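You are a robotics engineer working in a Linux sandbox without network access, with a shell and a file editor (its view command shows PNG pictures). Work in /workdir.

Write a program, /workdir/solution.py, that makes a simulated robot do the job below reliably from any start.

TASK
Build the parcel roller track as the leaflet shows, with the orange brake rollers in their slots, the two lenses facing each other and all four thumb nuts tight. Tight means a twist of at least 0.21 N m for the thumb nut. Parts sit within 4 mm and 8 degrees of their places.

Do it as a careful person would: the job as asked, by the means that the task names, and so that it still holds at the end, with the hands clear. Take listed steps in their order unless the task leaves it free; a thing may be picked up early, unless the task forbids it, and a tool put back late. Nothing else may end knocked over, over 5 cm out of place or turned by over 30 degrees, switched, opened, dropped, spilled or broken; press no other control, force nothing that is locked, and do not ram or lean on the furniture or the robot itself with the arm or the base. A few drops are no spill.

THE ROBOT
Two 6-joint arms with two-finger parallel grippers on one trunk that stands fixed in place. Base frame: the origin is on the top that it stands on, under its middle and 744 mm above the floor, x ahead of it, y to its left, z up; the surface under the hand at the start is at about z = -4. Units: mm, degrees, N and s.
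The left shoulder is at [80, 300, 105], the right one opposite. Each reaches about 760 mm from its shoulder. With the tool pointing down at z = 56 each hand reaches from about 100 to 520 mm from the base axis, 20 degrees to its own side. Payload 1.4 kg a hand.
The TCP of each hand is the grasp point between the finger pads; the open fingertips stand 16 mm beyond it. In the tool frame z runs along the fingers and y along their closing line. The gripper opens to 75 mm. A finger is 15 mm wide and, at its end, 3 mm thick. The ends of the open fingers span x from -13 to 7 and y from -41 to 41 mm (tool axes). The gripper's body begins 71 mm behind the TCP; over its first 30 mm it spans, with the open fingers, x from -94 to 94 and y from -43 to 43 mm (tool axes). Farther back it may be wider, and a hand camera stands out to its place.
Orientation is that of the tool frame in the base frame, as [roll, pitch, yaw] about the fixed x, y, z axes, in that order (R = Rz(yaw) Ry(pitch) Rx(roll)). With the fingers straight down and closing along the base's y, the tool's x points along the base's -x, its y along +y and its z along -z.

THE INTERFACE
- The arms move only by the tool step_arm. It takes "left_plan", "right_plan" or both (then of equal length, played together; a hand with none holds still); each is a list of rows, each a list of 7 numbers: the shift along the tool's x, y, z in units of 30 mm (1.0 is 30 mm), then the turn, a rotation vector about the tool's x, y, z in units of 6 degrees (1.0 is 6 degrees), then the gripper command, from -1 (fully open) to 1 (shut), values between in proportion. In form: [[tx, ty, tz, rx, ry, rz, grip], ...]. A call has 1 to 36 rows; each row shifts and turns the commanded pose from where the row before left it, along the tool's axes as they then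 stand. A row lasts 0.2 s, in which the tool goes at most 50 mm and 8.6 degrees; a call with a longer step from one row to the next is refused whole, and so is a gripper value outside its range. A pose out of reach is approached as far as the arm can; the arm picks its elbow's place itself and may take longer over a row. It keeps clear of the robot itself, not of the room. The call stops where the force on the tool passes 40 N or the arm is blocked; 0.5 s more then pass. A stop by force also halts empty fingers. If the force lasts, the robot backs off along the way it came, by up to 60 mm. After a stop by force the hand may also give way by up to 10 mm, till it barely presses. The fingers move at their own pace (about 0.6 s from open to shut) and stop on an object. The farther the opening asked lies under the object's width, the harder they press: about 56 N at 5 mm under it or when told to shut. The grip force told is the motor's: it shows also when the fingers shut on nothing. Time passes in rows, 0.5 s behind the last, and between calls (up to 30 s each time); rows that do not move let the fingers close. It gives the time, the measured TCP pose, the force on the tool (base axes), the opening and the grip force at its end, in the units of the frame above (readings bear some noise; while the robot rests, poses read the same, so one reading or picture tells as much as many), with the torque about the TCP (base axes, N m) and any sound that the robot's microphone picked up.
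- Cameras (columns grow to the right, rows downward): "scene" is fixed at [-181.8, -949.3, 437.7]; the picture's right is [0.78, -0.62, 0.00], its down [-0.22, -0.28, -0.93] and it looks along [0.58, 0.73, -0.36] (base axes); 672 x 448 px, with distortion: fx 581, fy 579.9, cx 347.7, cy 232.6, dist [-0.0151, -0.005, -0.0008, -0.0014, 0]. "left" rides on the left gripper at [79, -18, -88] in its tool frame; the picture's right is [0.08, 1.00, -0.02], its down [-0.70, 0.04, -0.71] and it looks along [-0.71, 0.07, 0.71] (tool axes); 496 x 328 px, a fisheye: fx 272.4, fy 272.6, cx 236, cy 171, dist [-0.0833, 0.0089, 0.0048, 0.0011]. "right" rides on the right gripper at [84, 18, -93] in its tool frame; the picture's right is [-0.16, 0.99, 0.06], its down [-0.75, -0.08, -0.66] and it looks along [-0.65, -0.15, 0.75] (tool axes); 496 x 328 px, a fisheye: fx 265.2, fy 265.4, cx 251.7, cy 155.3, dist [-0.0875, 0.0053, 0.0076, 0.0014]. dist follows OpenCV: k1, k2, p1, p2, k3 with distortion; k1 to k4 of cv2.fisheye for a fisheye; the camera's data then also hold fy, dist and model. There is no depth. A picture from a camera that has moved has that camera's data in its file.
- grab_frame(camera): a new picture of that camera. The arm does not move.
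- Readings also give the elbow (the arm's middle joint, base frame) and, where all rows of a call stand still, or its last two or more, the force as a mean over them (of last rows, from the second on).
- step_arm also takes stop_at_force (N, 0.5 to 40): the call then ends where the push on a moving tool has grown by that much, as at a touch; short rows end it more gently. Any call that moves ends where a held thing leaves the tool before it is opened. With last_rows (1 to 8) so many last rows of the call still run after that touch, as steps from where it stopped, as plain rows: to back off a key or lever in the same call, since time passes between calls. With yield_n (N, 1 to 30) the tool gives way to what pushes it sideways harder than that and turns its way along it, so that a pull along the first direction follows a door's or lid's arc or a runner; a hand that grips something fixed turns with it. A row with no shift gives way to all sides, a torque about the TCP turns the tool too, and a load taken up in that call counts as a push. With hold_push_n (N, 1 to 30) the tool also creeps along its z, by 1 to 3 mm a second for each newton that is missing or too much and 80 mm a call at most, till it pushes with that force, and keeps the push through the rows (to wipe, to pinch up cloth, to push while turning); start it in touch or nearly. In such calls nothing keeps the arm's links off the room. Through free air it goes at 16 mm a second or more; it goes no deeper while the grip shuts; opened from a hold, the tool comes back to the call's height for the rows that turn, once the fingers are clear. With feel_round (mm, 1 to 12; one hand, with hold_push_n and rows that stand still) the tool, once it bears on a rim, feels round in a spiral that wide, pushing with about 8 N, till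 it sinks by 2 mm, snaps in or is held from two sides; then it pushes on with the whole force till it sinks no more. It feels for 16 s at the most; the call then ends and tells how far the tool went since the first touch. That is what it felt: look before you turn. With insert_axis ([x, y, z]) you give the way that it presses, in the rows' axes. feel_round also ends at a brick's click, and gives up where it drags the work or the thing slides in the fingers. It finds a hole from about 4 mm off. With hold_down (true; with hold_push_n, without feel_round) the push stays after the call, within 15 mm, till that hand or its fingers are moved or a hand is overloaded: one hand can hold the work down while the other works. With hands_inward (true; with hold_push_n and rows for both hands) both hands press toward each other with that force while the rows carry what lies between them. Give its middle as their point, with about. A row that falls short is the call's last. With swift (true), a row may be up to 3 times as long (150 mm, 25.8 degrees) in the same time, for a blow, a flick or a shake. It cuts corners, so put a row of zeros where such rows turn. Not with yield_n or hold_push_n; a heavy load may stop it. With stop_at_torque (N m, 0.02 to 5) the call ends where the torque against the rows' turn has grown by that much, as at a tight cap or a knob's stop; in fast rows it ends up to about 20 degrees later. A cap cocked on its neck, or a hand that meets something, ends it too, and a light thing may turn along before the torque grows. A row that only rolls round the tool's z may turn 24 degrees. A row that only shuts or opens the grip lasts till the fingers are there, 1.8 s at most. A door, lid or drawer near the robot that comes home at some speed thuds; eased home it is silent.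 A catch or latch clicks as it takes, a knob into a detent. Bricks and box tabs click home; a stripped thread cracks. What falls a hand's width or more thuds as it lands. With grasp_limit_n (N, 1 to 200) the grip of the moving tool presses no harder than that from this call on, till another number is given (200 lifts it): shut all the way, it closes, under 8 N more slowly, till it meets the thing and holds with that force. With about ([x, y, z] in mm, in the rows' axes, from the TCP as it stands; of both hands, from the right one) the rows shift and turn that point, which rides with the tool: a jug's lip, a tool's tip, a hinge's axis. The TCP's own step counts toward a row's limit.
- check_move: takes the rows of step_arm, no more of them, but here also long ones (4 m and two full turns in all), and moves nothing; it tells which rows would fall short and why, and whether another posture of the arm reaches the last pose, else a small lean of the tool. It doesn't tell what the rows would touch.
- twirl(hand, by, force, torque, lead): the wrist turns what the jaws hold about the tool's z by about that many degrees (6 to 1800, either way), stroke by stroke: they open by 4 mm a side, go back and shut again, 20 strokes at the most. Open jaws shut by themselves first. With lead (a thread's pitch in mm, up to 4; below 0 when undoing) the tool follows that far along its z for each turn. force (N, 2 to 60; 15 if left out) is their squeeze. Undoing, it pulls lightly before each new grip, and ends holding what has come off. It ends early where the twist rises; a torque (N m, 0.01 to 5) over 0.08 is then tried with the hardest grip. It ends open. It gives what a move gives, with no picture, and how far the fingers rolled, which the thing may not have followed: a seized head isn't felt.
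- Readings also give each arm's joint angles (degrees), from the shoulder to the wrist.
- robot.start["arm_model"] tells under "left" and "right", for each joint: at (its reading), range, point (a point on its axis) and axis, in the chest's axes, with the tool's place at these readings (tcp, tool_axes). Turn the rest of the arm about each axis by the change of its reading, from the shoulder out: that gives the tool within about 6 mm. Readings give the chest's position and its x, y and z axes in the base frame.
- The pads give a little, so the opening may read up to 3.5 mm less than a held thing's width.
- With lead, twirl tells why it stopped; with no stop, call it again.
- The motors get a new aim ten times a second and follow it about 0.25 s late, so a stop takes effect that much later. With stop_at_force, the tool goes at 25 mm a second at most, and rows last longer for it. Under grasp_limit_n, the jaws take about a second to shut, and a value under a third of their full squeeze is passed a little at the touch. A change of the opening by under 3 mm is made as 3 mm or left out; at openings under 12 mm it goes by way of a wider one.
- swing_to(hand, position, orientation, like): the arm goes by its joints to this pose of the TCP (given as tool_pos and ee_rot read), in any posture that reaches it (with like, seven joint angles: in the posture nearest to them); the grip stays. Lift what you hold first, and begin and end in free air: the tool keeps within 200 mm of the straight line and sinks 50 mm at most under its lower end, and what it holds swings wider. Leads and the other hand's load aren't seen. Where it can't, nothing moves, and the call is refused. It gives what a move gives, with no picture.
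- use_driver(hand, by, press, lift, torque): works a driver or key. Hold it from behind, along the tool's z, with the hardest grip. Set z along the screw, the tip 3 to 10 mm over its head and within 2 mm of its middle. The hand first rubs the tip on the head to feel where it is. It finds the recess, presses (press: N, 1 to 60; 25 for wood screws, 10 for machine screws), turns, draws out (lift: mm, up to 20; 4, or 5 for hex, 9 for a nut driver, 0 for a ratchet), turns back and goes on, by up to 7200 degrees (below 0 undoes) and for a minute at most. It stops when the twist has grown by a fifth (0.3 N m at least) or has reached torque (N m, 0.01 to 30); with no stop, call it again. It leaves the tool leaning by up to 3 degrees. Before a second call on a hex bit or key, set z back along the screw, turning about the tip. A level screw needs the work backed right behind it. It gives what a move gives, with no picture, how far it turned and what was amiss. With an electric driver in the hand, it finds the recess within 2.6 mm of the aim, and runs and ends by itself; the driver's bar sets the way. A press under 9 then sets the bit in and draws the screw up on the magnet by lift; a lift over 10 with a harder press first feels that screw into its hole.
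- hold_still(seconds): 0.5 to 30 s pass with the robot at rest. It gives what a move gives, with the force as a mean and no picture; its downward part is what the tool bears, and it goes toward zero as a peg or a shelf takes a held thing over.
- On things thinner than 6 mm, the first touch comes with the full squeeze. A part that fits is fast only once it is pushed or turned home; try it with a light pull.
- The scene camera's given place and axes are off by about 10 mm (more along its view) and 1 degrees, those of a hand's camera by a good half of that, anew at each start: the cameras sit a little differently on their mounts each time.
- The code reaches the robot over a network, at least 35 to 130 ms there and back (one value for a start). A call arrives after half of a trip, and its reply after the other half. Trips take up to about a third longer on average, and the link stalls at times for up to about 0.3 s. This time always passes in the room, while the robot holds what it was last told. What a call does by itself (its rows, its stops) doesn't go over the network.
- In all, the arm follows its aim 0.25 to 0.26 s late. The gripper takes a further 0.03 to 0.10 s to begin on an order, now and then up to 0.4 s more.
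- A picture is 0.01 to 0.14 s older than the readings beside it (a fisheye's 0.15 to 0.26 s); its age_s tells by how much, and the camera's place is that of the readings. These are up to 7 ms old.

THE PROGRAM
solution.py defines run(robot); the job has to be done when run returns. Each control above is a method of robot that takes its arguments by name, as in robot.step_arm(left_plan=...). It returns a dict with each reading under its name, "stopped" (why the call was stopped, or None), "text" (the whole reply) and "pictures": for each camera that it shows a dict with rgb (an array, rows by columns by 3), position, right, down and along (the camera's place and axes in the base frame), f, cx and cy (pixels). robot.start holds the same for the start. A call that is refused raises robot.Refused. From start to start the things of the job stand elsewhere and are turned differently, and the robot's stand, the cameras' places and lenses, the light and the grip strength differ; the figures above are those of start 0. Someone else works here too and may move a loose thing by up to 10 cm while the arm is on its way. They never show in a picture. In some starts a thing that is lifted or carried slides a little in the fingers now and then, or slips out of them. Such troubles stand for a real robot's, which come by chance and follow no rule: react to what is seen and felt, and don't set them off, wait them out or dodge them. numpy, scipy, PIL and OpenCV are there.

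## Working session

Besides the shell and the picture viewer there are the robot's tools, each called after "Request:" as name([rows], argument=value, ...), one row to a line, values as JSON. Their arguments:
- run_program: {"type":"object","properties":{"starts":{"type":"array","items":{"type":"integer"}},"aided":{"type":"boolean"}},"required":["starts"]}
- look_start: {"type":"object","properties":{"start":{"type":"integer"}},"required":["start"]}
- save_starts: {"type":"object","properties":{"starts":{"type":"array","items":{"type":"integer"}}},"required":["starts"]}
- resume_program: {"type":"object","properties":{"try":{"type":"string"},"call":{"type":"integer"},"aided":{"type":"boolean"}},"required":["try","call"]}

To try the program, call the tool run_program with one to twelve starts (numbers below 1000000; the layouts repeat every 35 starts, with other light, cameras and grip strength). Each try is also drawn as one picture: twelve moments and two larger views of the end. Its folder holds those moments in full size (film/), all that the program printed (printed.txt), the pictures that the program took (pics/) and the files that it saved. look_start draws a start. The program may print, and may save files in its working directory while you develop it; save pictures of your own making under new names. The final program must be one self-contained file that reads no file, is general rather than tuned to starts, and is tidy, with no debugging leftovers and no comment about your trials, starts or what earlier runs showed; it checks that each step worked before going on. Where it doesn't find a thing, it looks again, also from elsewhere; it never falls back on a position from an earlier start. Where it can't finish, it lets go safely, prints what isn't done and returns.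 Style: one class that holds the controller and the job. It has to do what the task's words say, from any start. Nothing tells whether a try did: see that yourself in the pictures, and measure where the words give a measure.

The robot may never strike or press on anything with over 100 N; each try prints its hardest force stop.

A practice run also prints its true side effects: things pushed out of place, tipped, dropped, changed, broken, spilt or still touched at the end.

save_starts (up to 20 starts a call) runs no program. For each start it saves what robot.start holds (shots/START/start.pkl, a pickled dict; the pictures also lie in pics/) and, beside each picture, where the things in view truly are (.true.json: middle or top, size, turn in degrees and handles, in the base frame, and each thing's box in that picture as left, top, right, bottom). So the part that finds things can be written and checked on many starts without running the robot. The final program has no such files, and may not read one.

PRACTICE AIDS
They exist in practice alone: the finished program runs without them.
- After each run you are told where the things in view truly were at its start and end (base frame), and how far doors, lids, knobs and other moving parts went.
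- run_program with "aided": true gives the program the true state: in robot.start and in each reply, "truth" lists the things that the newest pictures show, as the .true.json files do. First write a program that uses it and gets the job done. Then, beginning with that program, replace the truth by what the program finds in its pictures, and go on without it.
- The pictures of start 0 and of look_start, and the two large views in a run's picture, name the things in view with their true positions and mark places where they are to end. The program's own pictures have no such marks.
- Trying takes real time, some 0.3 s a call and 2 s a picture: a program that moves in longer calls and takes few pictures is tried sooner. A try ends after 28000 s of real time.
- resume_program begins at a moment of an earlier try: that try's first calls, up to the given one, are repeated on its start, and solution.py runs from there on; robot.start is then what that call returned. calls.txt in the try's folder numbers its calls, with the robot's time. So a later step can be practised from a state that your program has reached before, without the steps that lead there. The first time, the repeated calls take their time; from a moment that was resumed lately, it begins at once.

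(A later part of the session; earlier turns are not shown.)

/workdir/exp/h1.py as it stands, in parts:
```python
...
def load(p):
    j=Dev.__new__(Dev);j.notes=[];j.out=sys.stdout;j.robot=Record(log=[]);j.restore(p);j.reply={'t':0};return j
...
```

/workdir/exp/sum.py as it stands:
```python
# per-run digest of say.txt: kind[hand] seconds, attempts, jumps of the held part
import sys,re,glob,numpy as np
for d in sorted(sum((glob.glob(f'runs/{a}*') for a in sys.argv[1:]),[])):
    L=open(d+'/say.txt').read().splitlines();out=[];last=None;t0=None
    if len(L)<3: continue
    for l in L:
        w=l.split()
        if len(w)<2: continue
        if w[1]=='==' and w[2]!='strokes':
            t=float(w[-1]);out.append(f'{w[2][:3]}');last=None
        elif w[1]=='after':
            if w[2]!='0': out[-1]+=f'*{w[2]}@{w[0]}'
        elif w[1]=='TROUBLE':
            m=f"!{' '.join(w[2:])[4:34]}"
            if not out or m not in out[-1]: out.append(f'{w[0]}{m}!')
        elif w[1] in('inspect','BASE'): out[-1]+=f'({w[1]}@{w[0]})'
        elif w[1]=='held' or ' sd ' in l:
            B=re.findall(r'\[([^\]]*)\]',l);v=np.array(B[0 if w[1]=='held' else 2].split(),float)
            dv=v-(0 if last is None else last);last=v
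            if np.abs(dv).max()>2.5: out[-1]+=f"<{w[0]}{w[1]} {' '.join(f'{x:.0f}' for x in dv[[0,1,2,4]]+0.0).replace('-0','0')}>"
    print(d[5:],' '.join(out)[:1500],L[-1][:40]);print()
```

```bash
cd /workdir; python3 exp/sum.py 045 | cut -c1-620; grep -E "==|TROUBLE|find|width|raked|on nut|held|after" runs/045_start372/say.txt | awk '$1>500' | cut -c1-170 | head -70
```

```text
045_start202 rai rai rol rol<246held 5 0 -1 -1> rol rol rol rol bra bra bar bar*1@542 nut*2@602 nut nut nut rak 938!nut can't be taken from where ! nut rak 949!nut can't be taken from where ! nut rak 960!nut can't be taken from where ! nut rak 973!right arm was stopped on its w! nut rak 977!right arm was stopped on its w! nut rak nut ref(inspect@1226) sen sen(inspect@1284) sto(inspect@1326) 1332 real 3528.96 cpu 287.94

045_start209 rai rai rol rol rol rol rol rol bra bra bar bar nut nut nut*3@848 nut ref(inspect@1122) sen(inspect@1155) sto(inspect@1194) 1198 real 3706.51 cpu 206.04

045_start226 rai rai rol rol rol<259hover -2 0 4 2> rol rol rol bra bra bar bar nut nut 842!t doesn't get tight! nut nut<1201held 3 0 0 0> ref ref(inspect@1368) sen<1378held 0 3 0 0>(inspect@1402) sto(inspect@1440) 1444 real 4380.01 cpu 216.53

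045_start261 rai rai rol rol rol rol rol rol bra bra bar bar nut nut 625!nut isn't where it should be! nut*1@765 nut*5@988 nut*1@1115 ref<1218held -3 -1 -1 4> 1220!reflector isn't where it shoul! ref 1340!reflector isn't where it shoul! ref 1462!reflector isn't where it shoul! ref 1589!reflector isn't gripped square! ref 1712!reflector isn't where it shoul! ref 1835!reflector isn't where it shoul! ref 1963!reflector isn't gripped square! ref 2091!reflector isn't gripped square! ref 2214!reflector isn't where it shoul! ref 2335!reflector isn't where it shoul! ref 2456!reflector isn't where it shoul! ref 2582!refle

045_start372 rai rai rol rol rol rol rol rol bra bra bar*1@484 bar nut nut<657hover -1 0 -3 -2> nut 777!nut isn't where it should be! nut nut 915!nut isn't gripped squarely! nut rak 1009!nut can't be taken from where ! nut 1108!nut isn't gripped squarely! nut rak 1202!nut can't be taken from where ! nut rak 1294!nut can't be taken from where ! nut rak 1386!nut can't be taken from where ! nut rak 1482!nut isn't where it should be! nut rak 1577!nut can't be taken from where ! nut rak 1669!nut can't be taken from where ! nut rak 1765!nut isn't where it should be! nut rak 1859!nut can't be taken from where ! nut rak 

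045_start409 rai rai rol rol rol rol rol rol bra bra bar bar*1@538 nut nut nut<836held -3 0 -2 -1> nut ref(inspect@1126) sen sen(inspect@1175) sto(inspect@1216) 1221 real 3692.35 cpu 207.91

045_start468 rai rai rol rol rol rol rol 529!roller doesn't go in! 541!roller was set down, to be sou! rol rol bra bra bar bar nut*1@795 nut*6@1083 nut nut ref(inspect@1859) sen sen<1906down 0 5 2 0>(inspect@1912) sto(inspect@2029) 2033 real 5423.17 cpu 260.94

045_start503 rai rai rol rol rol rol rol rol bra bra bar bar nut*1@581 nut nut nut*1@1008 ref(inspect@1425) sen sen(inspect@1479) sto(inspect@1516) 1520 real 4128.4 cpu 223.42

525 after 0 0.96 [ 0.13 -0.79  0.11  0.28 -0.06 -0.11] base [-2.16 -1.67  0.    0.    0.    1.33]
525 == nut left 2.1 [ 0.  0. -1.] [-0.    0.   20.18] [289.28 493.07] to [-156.  -69.] True t 967.1
534 width 26.2 27.94
536 held 0.8 [ 0.26 -0.08 -0.08 -0.02 -0.24 -0.  ]
552 after 0 0.69 [ 0.48 -0.13  0.14  0.33  0.46 -0.06] base [-2.08 -2.04  0.    0.    0.    1.33]
552 == strokes left [-0.1   0.   -0.99] [-175. -420.]
642 == nut right 1.9 [ 0.  0. -1.] [-0.    0.   20.17] [ 325.4  -525.36] to [156. -69.] True t 1249.5
652 width 25.4 27.94
654 held 0.89 [ 1.41 -0.16 -0.09 -0.01  0.11 -0.02]
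671 after 0 0.67 [-0.32 -0.19  0.17  0.42 -0.59 -0.09] base [-3.19 -1.92  0.    0.    0.    1.47]
671 == strokes right [-0.1   0.   -0.99] [-115. -360.]
769 == nut left 2.29 [-0.1   0.   -0.99] [ 0.94  0.   20.13] [477.97 452.9 ] to [-156.   69.] True t 1541.2
777 TROUBLE the nut isn't where it should be
788 find [('nut', 0.65), ('nut', 0.08)]
788 == nut left 2.31 [-0.1   0.   -0.99] [ 0.94  0.   20.13] [445.13 495.11] to [-156.   69.] True t 1579.4
797 width 26.3 27.94
799 held 0.79 [ 0.16 -0.03 -0.35  0.01  0.1  -0.01]
815 after 0 0.61 [-0.03 -0.21  0.55 -0.38 -0.11 -0.02] base [-3.03 -1.93  0.    0.    0.    1.51]
815 == strokes left [ 0.1   0.   -0.99] [-175. -400.]
901 == nut right 3.99 [ 0.5   0.   -0.87] [-4.5   0.   18.97] [ 575.65 -577.31] to [156.  69.] True t 1869.0
915 width 15.8 27.94
915 TROUBLE the nut isn't gripped squarely
927 find [('nut', 0.1), ('nut', 0.09)]
1009 find [('nut', 0.14), ('nut', 0.09)]
1009 == nut left inf [ 0.82  0.   -0.57] [-7.42  0.   16.28] [ 175.45 -490.97] to [156.  69.] True t 2066.5
1009 == rake right [-36. 113. -98.] inf [ 175.45 -490.97] 2066.5
1009 TROUBLE the nut can't be taken from where it lies
1018 find [('nut', 0.06), ('nut', 0.05)]
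1100 find [('nut', 0.1), ('nut', 0.09)]
1100 == nut right 5.5 [ 0.59  0.   -0.81] [-5.29  0.   18.46] [ 576.21 -583.78] to [156.  69.] True t 2226.9
1108 width 15.9 27.95
1108 TROUBLE the nut isn't gripped squarely
1119 find [('nut', 0.08), ('nut', 0.07)]
1202 find [('nut', 0.1), ('nut', 0.09)]
1202 == nut left inf [ 0.82  0.   -0.57] [-7.42  0.   16.28] [ 173.97 -490.87] to [156.  69.] True t 2408.1
1202 == rake right [-36. 113. -98.] inf [ 173.97 -490.87] 2408.1
1202 TROUBLE the nut can't be taken from where it lies
1211 find [('nut', 0.08), ('nut', 0.06)]
1294 find [('nut', 0.14), ('nut', 0.07)]
1294 == nut left inf [ 0.82  0.   -0.57] [-7.42  0.   16.28] [ 178.75 -488.59] to [156.  69.] True t 2574.4
1294 == rake right [-36. 113. -98.] inf [ 178.75 -488.59] 2574.4
1294 TROUBLE the nut can't be taken from where it lies
1303 find [('nut', 0.16), ('nut', 0.1)]
1386 find [('nut', 0.11), ('nut', 0.09)]
1386 == nut left inf [ 0.82  0.   -0.57] [-7.42  0.   16.28] [ 173.35 -490.52] to [156.  69.] True t 2741.6
1386 == rake right [-36. 113. -98.] inf [ 173.35 -490.52] 2741.6
1386 TROUBLE the nut can't be taken from where it lies
1395 find [('nut', 0.12), ('nut', 0.05)]
1478 find [('nut', 0.16), ('nut', 0.08)]
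1478 == nut right 68.99 [ 0.59  0.   -0.81] [-5.29  0.   18.46] [ 173.06 -489.14] to [156.  69.] True t 2907.7
1478 == rake right [-36. 113. -98.] inf [ 173.06 -489.14] 2907.7
1482 TROUBLE the nut isn't where it should be
1494 find [('nut', 0.14), ('nut', 0.04)]
1577 find [('nut', 0.2), ('nut', 0.1)]
1577 == nut left inf [ 0.82  0.   -0.57] [-7.42  0.   16.28] [ 176.43 -489.1 ] to [156.  69.] True t 3115.2
1577 == rake right [-36. 113. -98.] inf [ 176.43 -489.1 ] 3115.2
1577 TROUBLE the nut can't be taken from where it lies
1586 find [('nut', 0.15), ('nut', 0.1)]
1669 find [('nut', 0.11), ('nut', 0.08)]
1669 == nut left inf [ 0.82  0.   -0.57] [-7.42  0.   16.28] [ 174.11 -487.48] to [156.  69.] True t 3282.2
1669 == rake right [-36. 113. -98.] inf [ 174.11 -487.48] 3282.2
1669 TROUBLE the nut can't be taken from where it lies
1678 find [('nut', 0.1), ('nut', 0.09)]
1761 find [('nut', 0.11), ('nut', 0.08)]
1761 == nut right 72.12 [ 0.59  0.   -0.81] [-5.29  0.   18.46] [ 173.25 -488.3 ] to [156.  69.] True t 3449.6
1761 == rake right [-36. 113. -98.] inf [ 173.25 -488.3 ] 3449.6
1765 TROUBLE the nut isn't where it should be
1776 find [('nut', 0.1), ('nut', 0.06)]
1859 find [('nut', 0.13), ('nut', 0.08)]
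1859 == nut left inf [ 0.82  0.   -0.57] [-7.42  0.   16.28] [ 177.45 -488.64] to [156.  69.] True t 3647.0
```

```bash
cd /workdir; awk '$1>=901 && $1<=916' runs/045_start372/say.txt | cut -c1-170; grep "find \[('nut" runs/045_start372/say.txt | head -1; RAW=1 OMP_NUM_THREADS=1 python3 exp/ov.py 045_start372 3 1 902-927 1101-1108
```

```text
901 == nut right 3.99 [ 0.5   0.   -0.87] [-4.5   0.   18.97] [ 575.65 -577.31] to [156.  69.] True t 1869.0
914 at grip 0.84 [ 2.66 -0.2   0.17 -0.2  -0.33  0.23]
915 width 15.8 27.94
915 TROUBLE the nut isn't gripped squarely
84 find [('nut', 0.65), ('nut', 0.63), ('nut', 0.6), ('nut', 0.53), ('nut', 0.15)]
```

View /workdir/tmp/a.png

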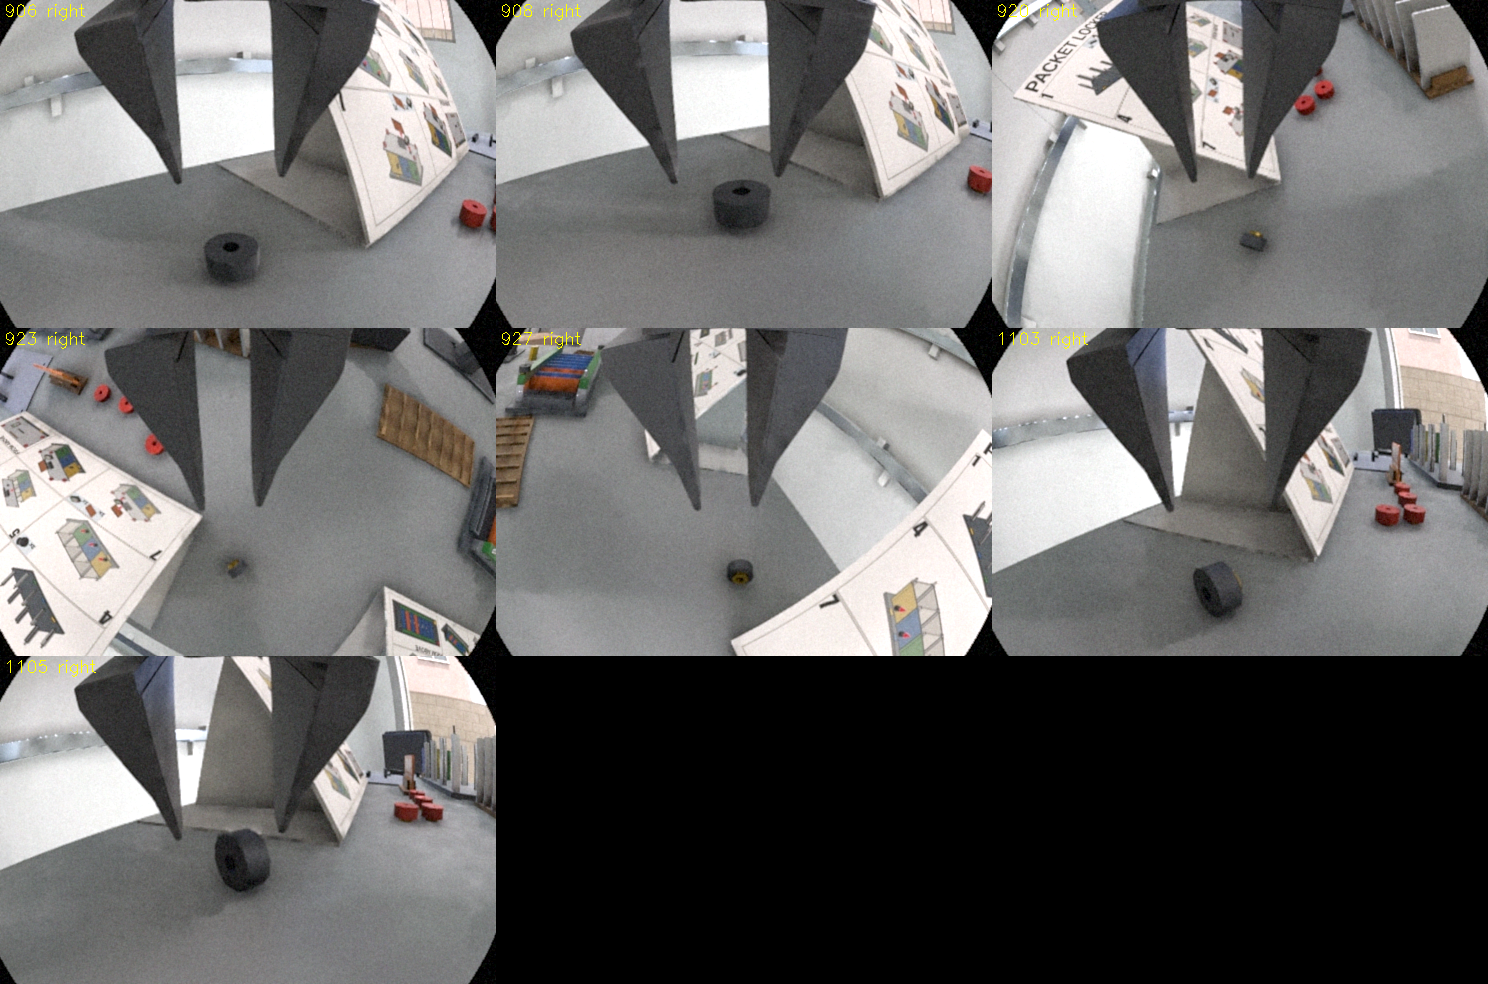

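```bash
cd /workdir; python3 - <<'EOF'
import pickle,numpy as np
np.set_printoptions(precision=2,suppress=True,linewidth=200)
r=pickle.load(open('runs/045_start372/rec.pkl','rb'))
for n,(name,k,rep) in list(enumerate(r['log'],1))[903:917]:
    if name!='grab_frame': print(n,name,len(k.get('right_plan',[])),rep['t'],*[rep.get('right_'+x) for x in('tool_pos','ee_rot','ft_force','width','grasp_force','joint angles')])
for n in r['notes']:
    if n['what']=='follow' and 905<n['call']<916: print(n['call'],n['way'],n['travel'],n['err'])
EOF
OMP_NUM_THREADS=1 python3 exp/ov.py 045_start372 2 1.5 906 908; grep -h -B1 "width" runs/0{31,35,37,42,45}_*/say.txt | grep -A0 width | awk '$4>25 && $4<30 && $3<$4-2.6' | head -20
```

```text
904 step_arm 26 1882.2 [574.0, -577.0, 58.2] [-178.8, 30.6, 148.9] [-0.4, 1.7, -0.2] 44.4 0.0 [-27.7, 63.6, 0.0, 25.2, 60.7, 92.9, 2.9]
905 swing_to 0 1883.1 [573.3, -576.9, 57.9] [-178.8, 30.4, 148.9] [0.6, 0.6, 0.3] 44.4 0.1 [-27.8, 63.3, 0.0, 25.8, 60.6, 92.8, 2.9]
907 step_arm 8 1885.6 [573.7, -568.9, 30.1] [-179.2, 28.8, 149.5] [2.8, -1.4, 0.3] 44.4 0.0 [-27.1, 61.7, 0.0, 34.8, 54.8, 92.5, 3.0]
909 step_arm 10 1888.5 [572.2, -575.4, 27.8] [-176.7, 29.2, 150.2] [-2.0, 2.1, -0.6] 44.4 0.0 [-27.1, 61.9, 0.0, 35.1, 53.9, 94.6, 2.3]
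910 step_arm 8 1890.7 [572.5, -577.1, 13.7] [179.9, 29.5, 148.0] [-2.2, 1.6, -1.1] 44.4 0.0 [-28.1, 60.9, 0.0, 40.3, 49.4, 91.8, 3.4]
911 step_arm 6 1892.5 [568.6, -577.6, 9.7] [-178.8, 28.8, 149.1] [-4.0, 1.5, -2.2] 44.4 0.0 [-28.1, 60.9, 0.0, 41.0, 49.4, 92.5, 2.5]
912 step_arm 5 1894.2 [568.6, -577.1, 9.7] [-178.8, 28.8, 149.1] [2.6, -1.6, 0.4] 44.4 0.0 [-28.0, 60.7, 0.0, 41.4, 49.2, 92.6, 2.5]
913 step_arm 5 1895.8 [570.9, -579.7, 10.6] [-178.5, 29.5, 149.1] [0.7, 0.3, -0.5] 44.4 0.1 [-28.1, 60.8, 0.0, 41.3, 48.5, 92.9, 2.5]
914 step_arm 6 1897.7 [567.0, -577.8, 9.0] [-178.8, 28.4, 148.5] [1.1, -0.2, -0.2] 44.4 0.1 [-28.1, 60.8, 0.0, 41.3, 49.6, 92.8, 2.9]
915 step_arm 6 1899.9 [567.1, -577.8, 9.0] [-178.8, 28.4, 148.5] [-2.5, 1.1, 0.3] 15.8 60.2 [-28.1, 60.9, 0.0, 41.1, 49.7, 92.8, 2.9]
916 step_arm 3 1901.4 [567.2, -577.7, 9.0] [-178.8, 28.4, 148.6] [-2.2, 0.9, -0.5] 22.8 0.0 [-28.1, 60.9, 0.0, 41.1, 49.7, 92.8, 2.9]
917 step_arm 10 1904.1 [571.3, -572.9, 45.3] [-178.8, 29.0, 149.1] [0.3, 0.1, -0.4] 22.8 0.1 [-27.5, 62.7, 0.0, 29.5, 58.9, 92.9, 3.0]
907 [ 1. -1.  1. -1. -1.  1.] [0.06 1.04 8.23 5.7  0.19 0.03] [-0.14  0.32 -0.34 -0.06  0.13  0.01]
909 [ 0.  0.  0. -1.  1. -1.] [0.   0.   0.   0.26 2.09 0.48] [-0.03 -0.1  -0.28  0.51  0.1  -0.02]
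910 [-1. -1.  1. -1. -1.  1.] [0.59 0.57 5.25 4.41 1.64 0.27] [ 0.07  0.31  0.07  0.21  0.89 -0.54]
911 [ 0.  0.  1.  0.  1. -1.] [0.   0.   0.55 0.   0.68 0.48] [-0.05  0.15 -0.42  0.11  0.11  0.22]
912 [ 0.  0.  0. -1.  1.  0.] [0.   0.   0.   0.35 0.22 0.  ] [-0.05  0.11 -0.21 -0.25  0.2  -0.04]
913 [ 0.  0.  0. -1.  1.  0.] [0.   0.   0.   0.39 0.36 0.  ] [ 0.03 -0.11  0.35  0.1   0.03  0.04]
914 [0. 0. 0. 1. 0. 1.] [0.   0.   0.   0.42 0.   0.27] [ 0.1  -0.06  0.09 -0.61 -0.01 -0.01]
1005 width 25.9 28.72
645 width 26.5 29.3
956 width 26.5 29.3
942 width 24.4 27.19
535 width 24.9 27.59
833 width 27.0 29.64
798 width 26.9 29.67
1589 width 0.0 25.21
1963 width 0.0 25.21
2091 width 0.0 25.21
915 width 15.8 27.94
1108 width 15.9 27.95
```

View /workdir/tmp/a.png

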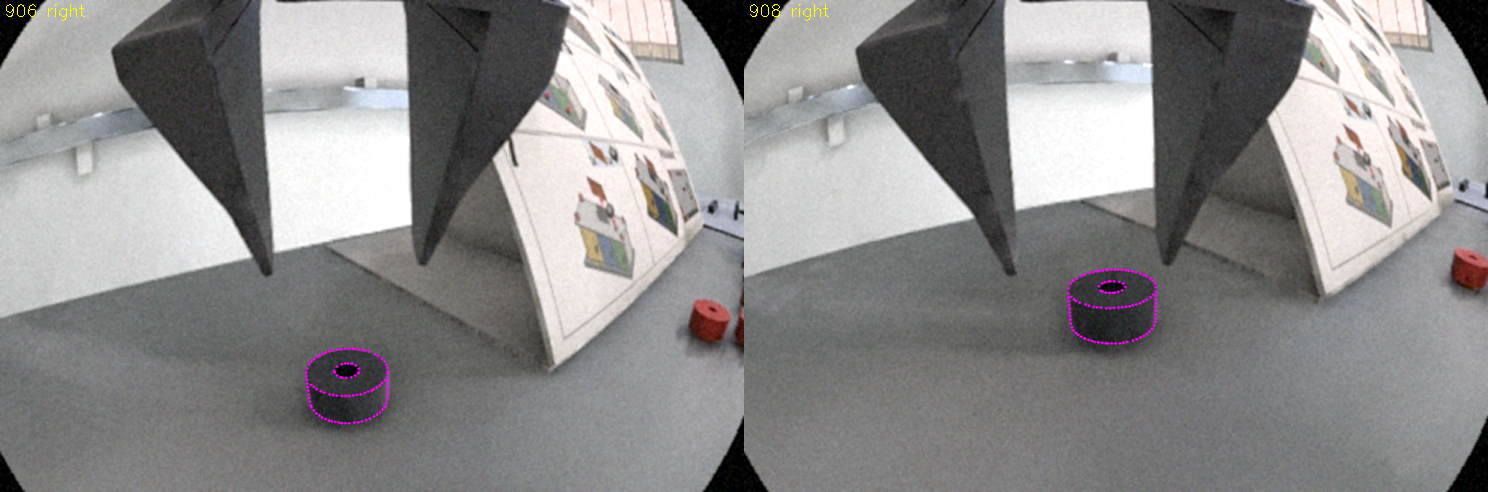

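```bash
cd /workdir; awk '$1>=612 && $1<=626 || $1>=1200 && $1<=1240' runs/045_start261/say.txt | grep -v -E "wrench|stroke|   nut" | cut -c1-170 | head -14; grep -A4 "== reflector" runs/045_start226/say.txt | head -5 | cut -c1-170;  OMP_NUM_THREADS=1 python3 exp/ov.py 045_start261 3 1 1203-1231; python3 - <<'EOF'
import pickle,numpy as np
r=pickle.load(open('runs/045_start261/rec.pkl','rb'))
for n,(name,k,rep) in list(enumerate(r['log'],1))[1213:1221]:
    if name!='grab_frame': print(n,name,len(k.get('left_plan',[])),rep['t'],*[rep.get('left_'+x) for x in('tool_pos','width','grasp_force')],rep['stopped'])
EOF
```

```text
620 == nut left 2.61 [ 0.  0. -1.] [-0.    0.   20.55] [422.27 107.56] to [-156.  -69.] True t 1176.7
625 TROUBLE the nut isn't where it should be
1205 == reflector left 16.01 [-0.29  0.29 -0.91] [ 2.01 -2.01 44.21] [-19.   274.96] to [363.76 311.03] False t 2372.3
1215 at grip 0.97 [-0.01 -0.62  0.27  0.1  -0.05 -0.16]
1216 width 33.8 35.65
1218 held 0.9 [ -2.83  -0.69  -0.96  -0.78   3.99 -11.12]
1219 EXTRA step_arm {'stopped': 'stopped in row 31 (left hand): the held thing left the tool; the commanded pose is now the measured one', 'heard': 'thud'}
1220 TROUBLE the reflector isn't where it should be
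1230 find [('reflector', 0.04)]
1315 == reflector left 13.32 [-0.35  0.35 -0.87] [ 2.47 -2.47 43.8 ] [-18.86 274.58] to [439.52 394.03] False t 2384.2
1325 at grip 0.97 [-0.01 -0.72  0.29 -0.11  0.03  0.01]
1326 width 34.6 35.58
1328 held 1.0 [ 0.22 -0.25 -0.33  0.08  0.14  0.14]
1338 == reflector left 1.66 [-0. -0. -1.] [ 0.    0.   44.74] [438.69 394.22] to [-185.   69.] True t 2446.1
1214 step_arm 11 2399.5 [-44.1, 263.3, 41.0] 42.2 0.0 None
1215 step_arm 5 2401.1 [-44.0, 261.8, 40.4] 42.2 0.1 None
1216 step_arm 6 2403.1 [-44.0, 261.8, 40.5] 33.8 57.7 None
1217 step_arm 13 2406.2 [-42.7, 261.5, 91.3] 33.8 57.5 None
1219 step_arm 36 2414.1 [372.3, 302.9, 111.4] 23.9 0.1 stopped in row 31 (left hand): the held thing left the tool; the commanded pose is now the measured one
1220 swing_to 0 2414.8 [372.0, 302.8, 112.0] 0.0 40.5 None
1221 step_arm 36 2422.8 [313.8, 408.6, 153.3] 0.0 40.9 None
```

View /workdir/tmp/a.png

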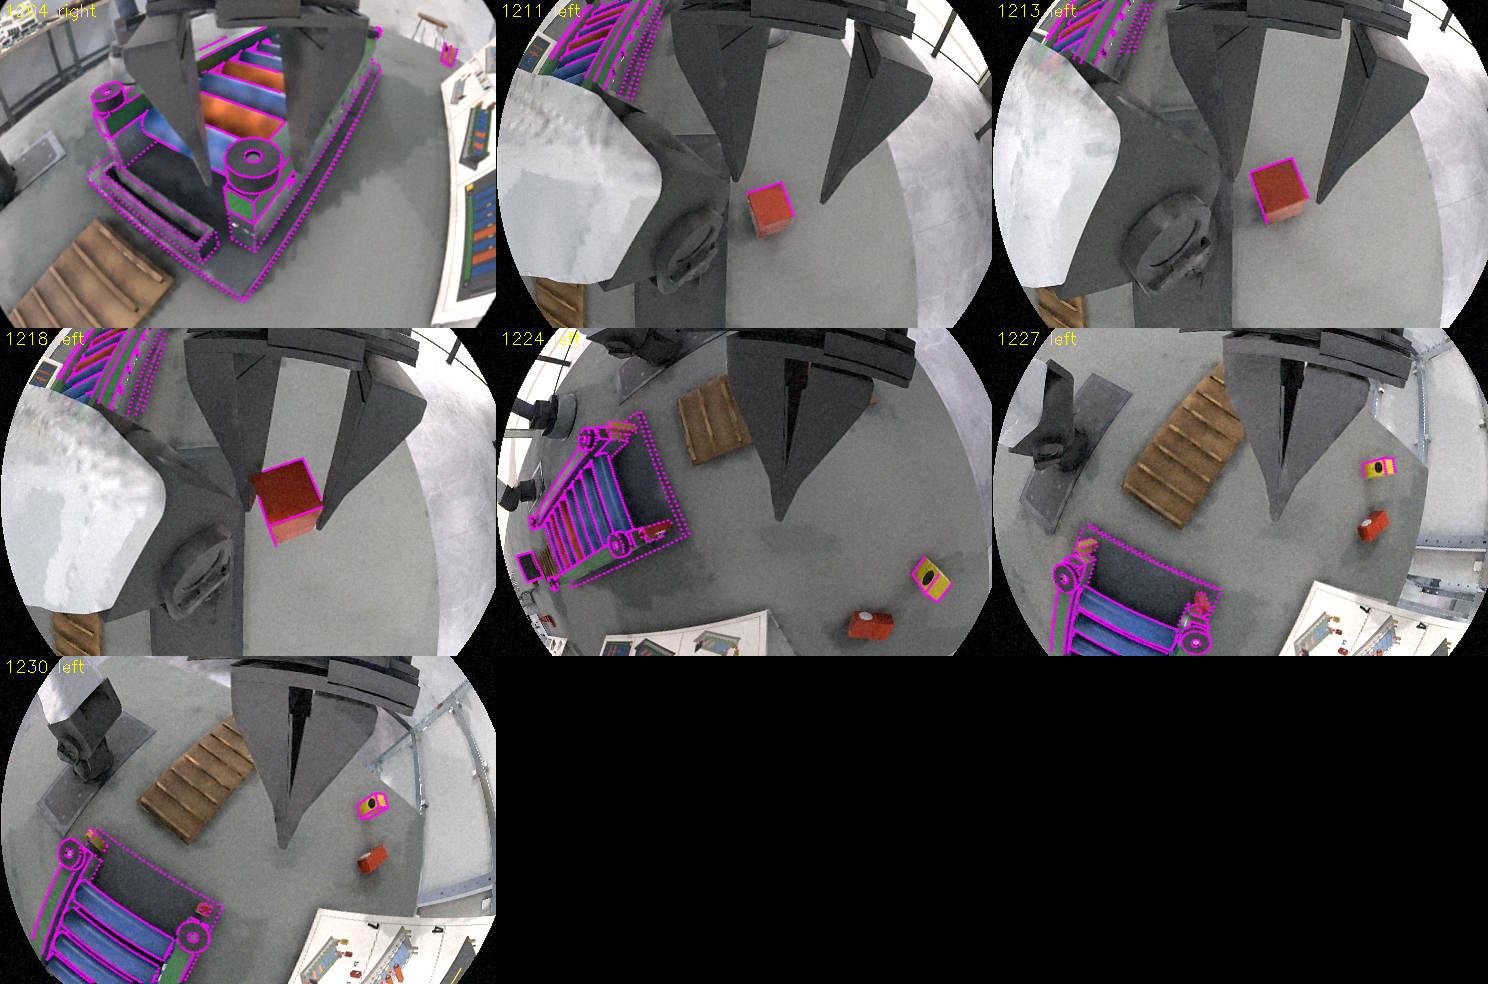

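```bash
cd /workdir; grep -v -E " (hover|near|set|in|watch.|at|width|held|sunk[0-9]*|calibrate|find) " runs/045_start503/say.txt | awk '/== bar/{f=1} /== reflector/{f=0} f' | awk '$2=="wrench"{w=w" "$5;next} $2=="stroke"{s=$3;next} $2=="nut"{printf "%s%s/%s%s ", (s=="True"?"S":""),$4,$3,(w?"(w"w")":"");w="";s="";next} {print "\n"substr($0,1,130)}' | grep -v '^$' | cut -c1-700; echo; echo 226; awk '$1>=640 && $1<=900' runs/045_start226/say.txt | grep -v -E " (hover|near|set|in|watch.|at|width|held) " | awk '$2=="wrench"{w=w" "$5;next} $2=="stroke"{s=$3;next} $2=="nut"{printf "%s%s/%s%s ", (s=="True"?"S":""),$4,$3,(w?"(w"w")":"");w="";s="";next} {print "\n"substr($0,1,130)}' | grep -v '^$' | cut -c1-700
```

```text
449 == bar left 2.84 [ 0.  0. -1.] [-0.    0.   23.05] [474.64 452.77] to [ 0. 69.] True t 831.1
482 down [-1.  -0.9  3.7 -0.2 -0.8  3.8] sd 0.6 sh [0.97 0.62] [ 3.5 -0.2  0.4 -0.1 -0.4  0.7] [ 0.  -0.3 -0. ] [1.1, -0.8, 1.9]
485 down [-1.  -0.3  4.5 -0.1 -0.3  3.5] sd 0.7 sh [0.99 0.65] [ 3.4 -0.2  0.5 -0.1 -0.3  0.7] [ 0.  -0.3 -0. ] [0.0, 0.1, 0.9]
488 down [-0.9 -0.3  4.2 -0.  -0.3  3.6] sd 0.8 sh [0.99 0.72] [ 3.4 -0.2  0.5 -0.1 -0.3  0.7] [ 0.  -0.3 -0. ] [0.5, -0.8, 2.4]
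491 after 0 0.95 [-0.03  0.22 -0.01 -0.07  0.01 -0.  ] base [ 6.1  -1.54  0.    0.    0.    2.74]
491 == bar right 4.5 [ 0.41  0.   -0.91] [-4.07  0.   22.19] [491.49 -50.5 ] to [  0. -69.] True t 900.2
535 down [-1.8  0.   1.9 -0.1 -0.   5.4] sd 0.7 sh [0.98 0.3 ] [-1.  -0.1 -0.7  0.3  0.4 -0.4] [0.  0.  0.3] [0.4, -1.1, -1.6]
538 down [-1.7 -1.4  1.7 -0.5 -1.4  2.5] sd 0.8 sh [0.97 0.38] [-1.  -0.1 -0.6  0.3  0.4 -0.4] [0.  0.1 0.3] [0.2, 0.4, -0.7]
541 after 0 0.96 [-0.   -0.91 -0.2   0.29  0.   -0.  ] base [ 4.82 -1.87  0.    0.    0.    2.64]
541 == nut left 2.55 [ 0.1   0.   -0.99] [-0.94  0.   19.99] [265.33 695.69] to [-156.   69.] True t 982.3
578 down [ 0.6 -0.1  8.2  0.6 -0.1  8.1] sd 0.7 sh [0.75 0.72] [-0.1 -0.2  0.4 -0.2  0.3  0.1] [-0.  0. -0.] [-1.4, 1.1, 4.5]
581 after 1 0.74 [-0.32  0.24  0.6  -0.    0.66 -0.24] base [ 4.6  -2.41  0.    0.    0.    2.77]
581 == strokes left [-0.1   0.   -0.99] [-140. -385.]
7.26/0.77 6.57/0.7 5.49/0.76 4.6/0.77 3.74/0.8 3.12/0.78 1.91/0.82 1.48/0.78 S1.17/0.72(w 0.08] 0.09] 0.08] 0.12] 0.15]) S1.13/0.69(w 0.22] 0.32] 0.41] 0.39] 0.33] 0.43] 0.39] 0.44] 0.4] 0.45] 0.44] 0.46] 0.38] 0.36] 0.36] 0.29] 0.16]) 1.05/0.77(w 0.3] 0.31] 0.51]) 
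714 == nut right 2.5 [ 0.1   0.   -0.99] [-0.94  0.   19.99] [ 372.78 -406.76] to [156. -69.] True t 1325.0
738 down [0.4 1.5 6.7 0.4 1.5 6.8] sd 0.7 sh [0.78 0.39] [ 1.   0.1  0.3 -0.   0.3  0.1] [0.3 0.1 0. ] [-0.7, 0.9, 0.3]
741 after 0 0.66 [-0.44  0.35  0.84  0.29 -0.83 -0.17] base [ 4.86 -1.12  0.    0.    0.    2.59]
741 == strokes left [ 0.  0. -1.] [-220. -450.]
7.56/0.78 6.91/0.8 6.09/0.84 5.33/0.79 4.41/0.75 3.79/0.76 2.99/0.77 2.26/0.76 1.52/0.74 S1.28/0.73 1.08/0.8(w 0.39] 0.45] 0.51]) 
832 == nut right 3.06 [ 0.41  0.   -0.91] [-3.66  0.   19.26] [557.58 -82.6 ] to [156.  69.] True t 1626.1
861 down [0.6 0.7 7.5 0.2 0.7 7.6] sd 0.8 sh [0.74 0.32] [-0.2  0.1 -0.1  0.  -0.1 -0. ] [ 0.1 -0.   0. ] [-0.9, -0.1, 3.3]
864 after 0 0.74 [-0.87 -0.19  0.68 -0.13 -0.76  0.12] base [ 5.34 -2.48  0.    0.    0.    2.61]
864 == strokes right [ 0.31  0.   -0.95] [-125. -235.]
7.09/0.82 6.9/0.79 6.4/0.78 6.09/0.79 5.65/0.81 5.5/0.81 S5.36/0.81 S5.3/0.78(w 0.21] 0.12] 0.38] 0.37] 0.4] 0.43] 0.4] 0.46] 0.22]) 5.39/0.85(w 0.15] 0.18] 0.27] 0.32] 0.45] 0.51]) 
957 == nut left 6.2 [-0.1   0.   -0.99] [ 0.94  0.   19.99] [415.77 628.22] to [-156.  -69.] True t 1844.0
1005 down [-0.1  0.   8.2 -0.4  0.3  7.9] sd 0.7 sh [0.8  0.66] [-0.4 -0.1 -0.4 -0.1  2.1 -0.2] [ 0.  -0.1  0.1] [-0.2, 0.2, 0.8]
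1008 after 1 0.65 [-0.36 -0.3   0.44 -0.09 -0.29 -0.01] base [ 5.85 -0.69  0.    0.    0.    2.73]
1008 == strokes left [-0.31  0.   -0.95] [-180. -230.]
7.15/0.75 7.36/0.77 7.25/0.76 7.33/0.76 7.13/0.73 6.93/0.82 6.85/0.76 6.72/0.78 6.34/0.78 6.44/0.8 6.14/0.77 6.07/0.8 5.94/0.8 5.63/0.75 5.68/0.78 5.46/0.81 5.46/0.74 5.38/0.74 5.18/0.76 5.15/0.78 5.09/0.73 5.0/0.78 4.48/0.77 4.35/0.76 4.49/0.78 4.6/0.77 4.15/0.76 3.89/0.77 3.96/0.73 3.87/0.77 3.44/0.73 3.12/0.74 2.99/0.77 2.9/0.74 2.85/0.81 2.61/0.69 2.25/0.8 2.4/0.79 2.22/0.72 1.84/0.76 1.67/0.72 1.77/0.69 1.53/0.68 1.26/0.73 0.98/0.67(w 0.05] 0.08] 0.13] 0.02] 0.06]) 1.04/0.7(w 0.07] 0.09] 0.07] 0.06] 0.09]) S0.91/0.64(w 0.11] 0.14] 0.19] 0.18] 0.2]) 0.89/0.7(w 0.46] 0.53]) 

226
641 sunk8 [-0.3 -0.4  7.2 -0.1 -0.4  7.4] sd 0.7 sh [0.7  0.56] [ 0.4 -0.1  0.5  0.  -0.3 -0.1] [0.2 0.1 0. ] [0.2, 0.0, 0.0]
644 down [ 0.3 -0.4  7.1  0.2 -0.4  7.2] sd 0.7 sh [0.75 0.48] [ 0.4 -0.1  0.6 -0.  -0.3 -0.1] [0.2 0.1 0. ] [-0.2, -0.7, 1.9]
647 after 0 0.79 [ 0.03  0.08  0.28  0.38  0.86 -0.22] base [29.72 -5.49  0.    0.    0.    2.23]
647 == strokes left [-0.21  0.   -0.98] [-190. -455.]
7.13/0.76 6.25/0.79 5.43/0.79 4.57/0.79 3.63/0.8 2.72/0.77 1.46/0.72 S1.2/0.78(w 0.05] 0.07] 0.03] 0.08] 0.06]) S1.07/0.75(w 0.25] 0.2] 0.11] 0.01] 0.13]) S1.01/0.75(w 0.38] 0.31] 0.24] 0.14] 0.03]) S1.06/0.74(w 0.4] 0.38] 0.26] 0.19] 0.07]) S1.05/0.73(w 0.37] 0.39] 0.3] 0.21] 0.16]) S1.1/0.75(w 0.45] 0.37] 0.29] 0.2] 0.13]) S1.01/0.74(w 0.4] 0.42] 0.32] 0.23] 0.16]) S0.99/0.69(w 0.44] 0.42] 0.32] 0.23] 0.15]) S1.04/0.75(w 0.44] 0.45] 0.37] 0.29] 0.23]) 
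842 TROUBLE a nut doesn't get tight
842 == strokes left [-0.1   0.   -0.99] [-195. -450.]
S1.18/0.67(w 0.31] 0.3] 0.2] 0.08] 0.04]) S1.12/0.7(w 0.31] 0.28] 0.21] 0.16] 0.06]) S1.24/0.68(w 0.36] 0.3] 0.25] 0.13] 0.08]) 
```

```bash
cd /workdir; awk '$1>=815 && $1<=845 || $1>=905 && $1<=1000' runs/045_start226/say.txt | awk '/== nut/{exit} {print}' | cut -c1-130 | sed -n '1,16p;$p'; awk '$1>=842' runs/045_start226/say.txt | awk '/== nut/{exit} {print}' | tail -8 | cut -c1-130;  RAW=1 OMP_NUM_THREADS=1 python3 exp/ov.py 045_start503 3 1 470-491 957 1516
```

```text
815 wrench [0.01, -0.21, 0.44] [-2.3, -1.1, 1.4] [-0.09  0.46 -0.37 -0.18  0.07  2.1 ]
816 wrench [0.08, 0.02, 0.42] [-1.8, -0.5, 2.7] [-0.03  0.69 -0.46 -0.28 -0.03  2.49]
817 wrench [0.08, -0.03, 0.32] [-1.9, -1.0, 1.4] [ 0.15  0.43 -0.44 -0.18 -0.18  2.54]
818 wrench [0.0, 0.08, 0.23] [-0.1, 0.4, 1.8] [ 0.18  0.41 -0.46 -0.09 -0.15  2.17]
819 wrench [0.01, 0.1, 0.15] [-1.1, -0.3, 1.7] [-0.06 -0.04 -0.28 -0.01 -0.18  0.8 ]
821 EXTRA step_arm {'stopped': 'stopped in row 5 (left hand): the torque grew by the amount asked; the commanded pose is now the m
822 stroke True 3975.0 [ -1.71  -4.05   0.65  -1.58  -2.4  122.23] 27.0
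827   nut 0.69 0.99 [29.63 -6.2   0.    0.    0.    2.14]
829 wrench [0.03, -0.17, 0.44] [-2.8, -0.4, 1.9] [ 0.22  0.21 -0.34 -0.11  0.13  2.31]
830 wrench [0.06, -0.06, 0.45] [-1.4, -0.4, 2.1] [ 0.33  0.62 -0.41 -0.21  0.1   3.06]
831 wrench [0.05, 0.01, 0.37] [-1.5, -0.7, 1.9] [-0.05  0.32 -0.4  -0.16 -0.32  2.25]
832 wrench [0.02, 0.05, 0.29] [-0.8, 0.8, 2.3] [-0.05  0.59 -0.56 -0.08 -0.28  2.07]
833 wrench [-0.01, -0.05, 0.23] [-0.5, 1.2, 2.7] [-0.01  0.36 -0.46 -0.09 -0.26  1.77]
835 EXTRA step_arm {'stopped': 'stopped in row 5 (left hand): the torque grew by the amount asked; the commanded pose is now the m
836 stroke True 4240.0 [ -1.82  -4.49   0.14  -1.17  -2.74 124.21] 27.0
841   nut 0.75 1.04 [29.68 -6.12  0.    0.    0.    2.13]
1000   nut 0.73 1.08 [30.11 -6.35  0.    0.    0.    2.08]
1050 wrench [0.0, 0.04, 0.27] [-1.2, 1.2, 1.1] [-0.05  0.26 -0.4  -0.12 -0.18  1.91]
1051 wrench [0.02, 0.16, 0.14] [-0.5, 1.0, 2.7] [-0.02  0.57 -0.51  0.01 -0.14  1.8 ]
1053 EXTRA step_arm {'stopped': 'stopped in row 5 (left hand): the torque grew by the amount asked; the commanded pose is now the 
1054 stroke True 3825.0 [  1.18   0.39   1.67   0.21  -1.86 132.57] 27.0
1059   nut 0.67 1.1 [30.11 -6.31  0.    0.    0.    2.04]
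1061 wrench [0.02, -0.3, 0.49] [-3.3, 0.4, 2.5] [-0.02  0.41 -0.25 -0.24 -0.04  2.1 ]
1062 wrench [0.03, -0.14, 0.55] [-2.8, -0.7, 1.7] [-0.1   0.46 -0.32 -0.37 -0.14  2.82]
1065   nut 0.68 1.11 [29.89 -6.25  0.    0.    0.    2.06]
```

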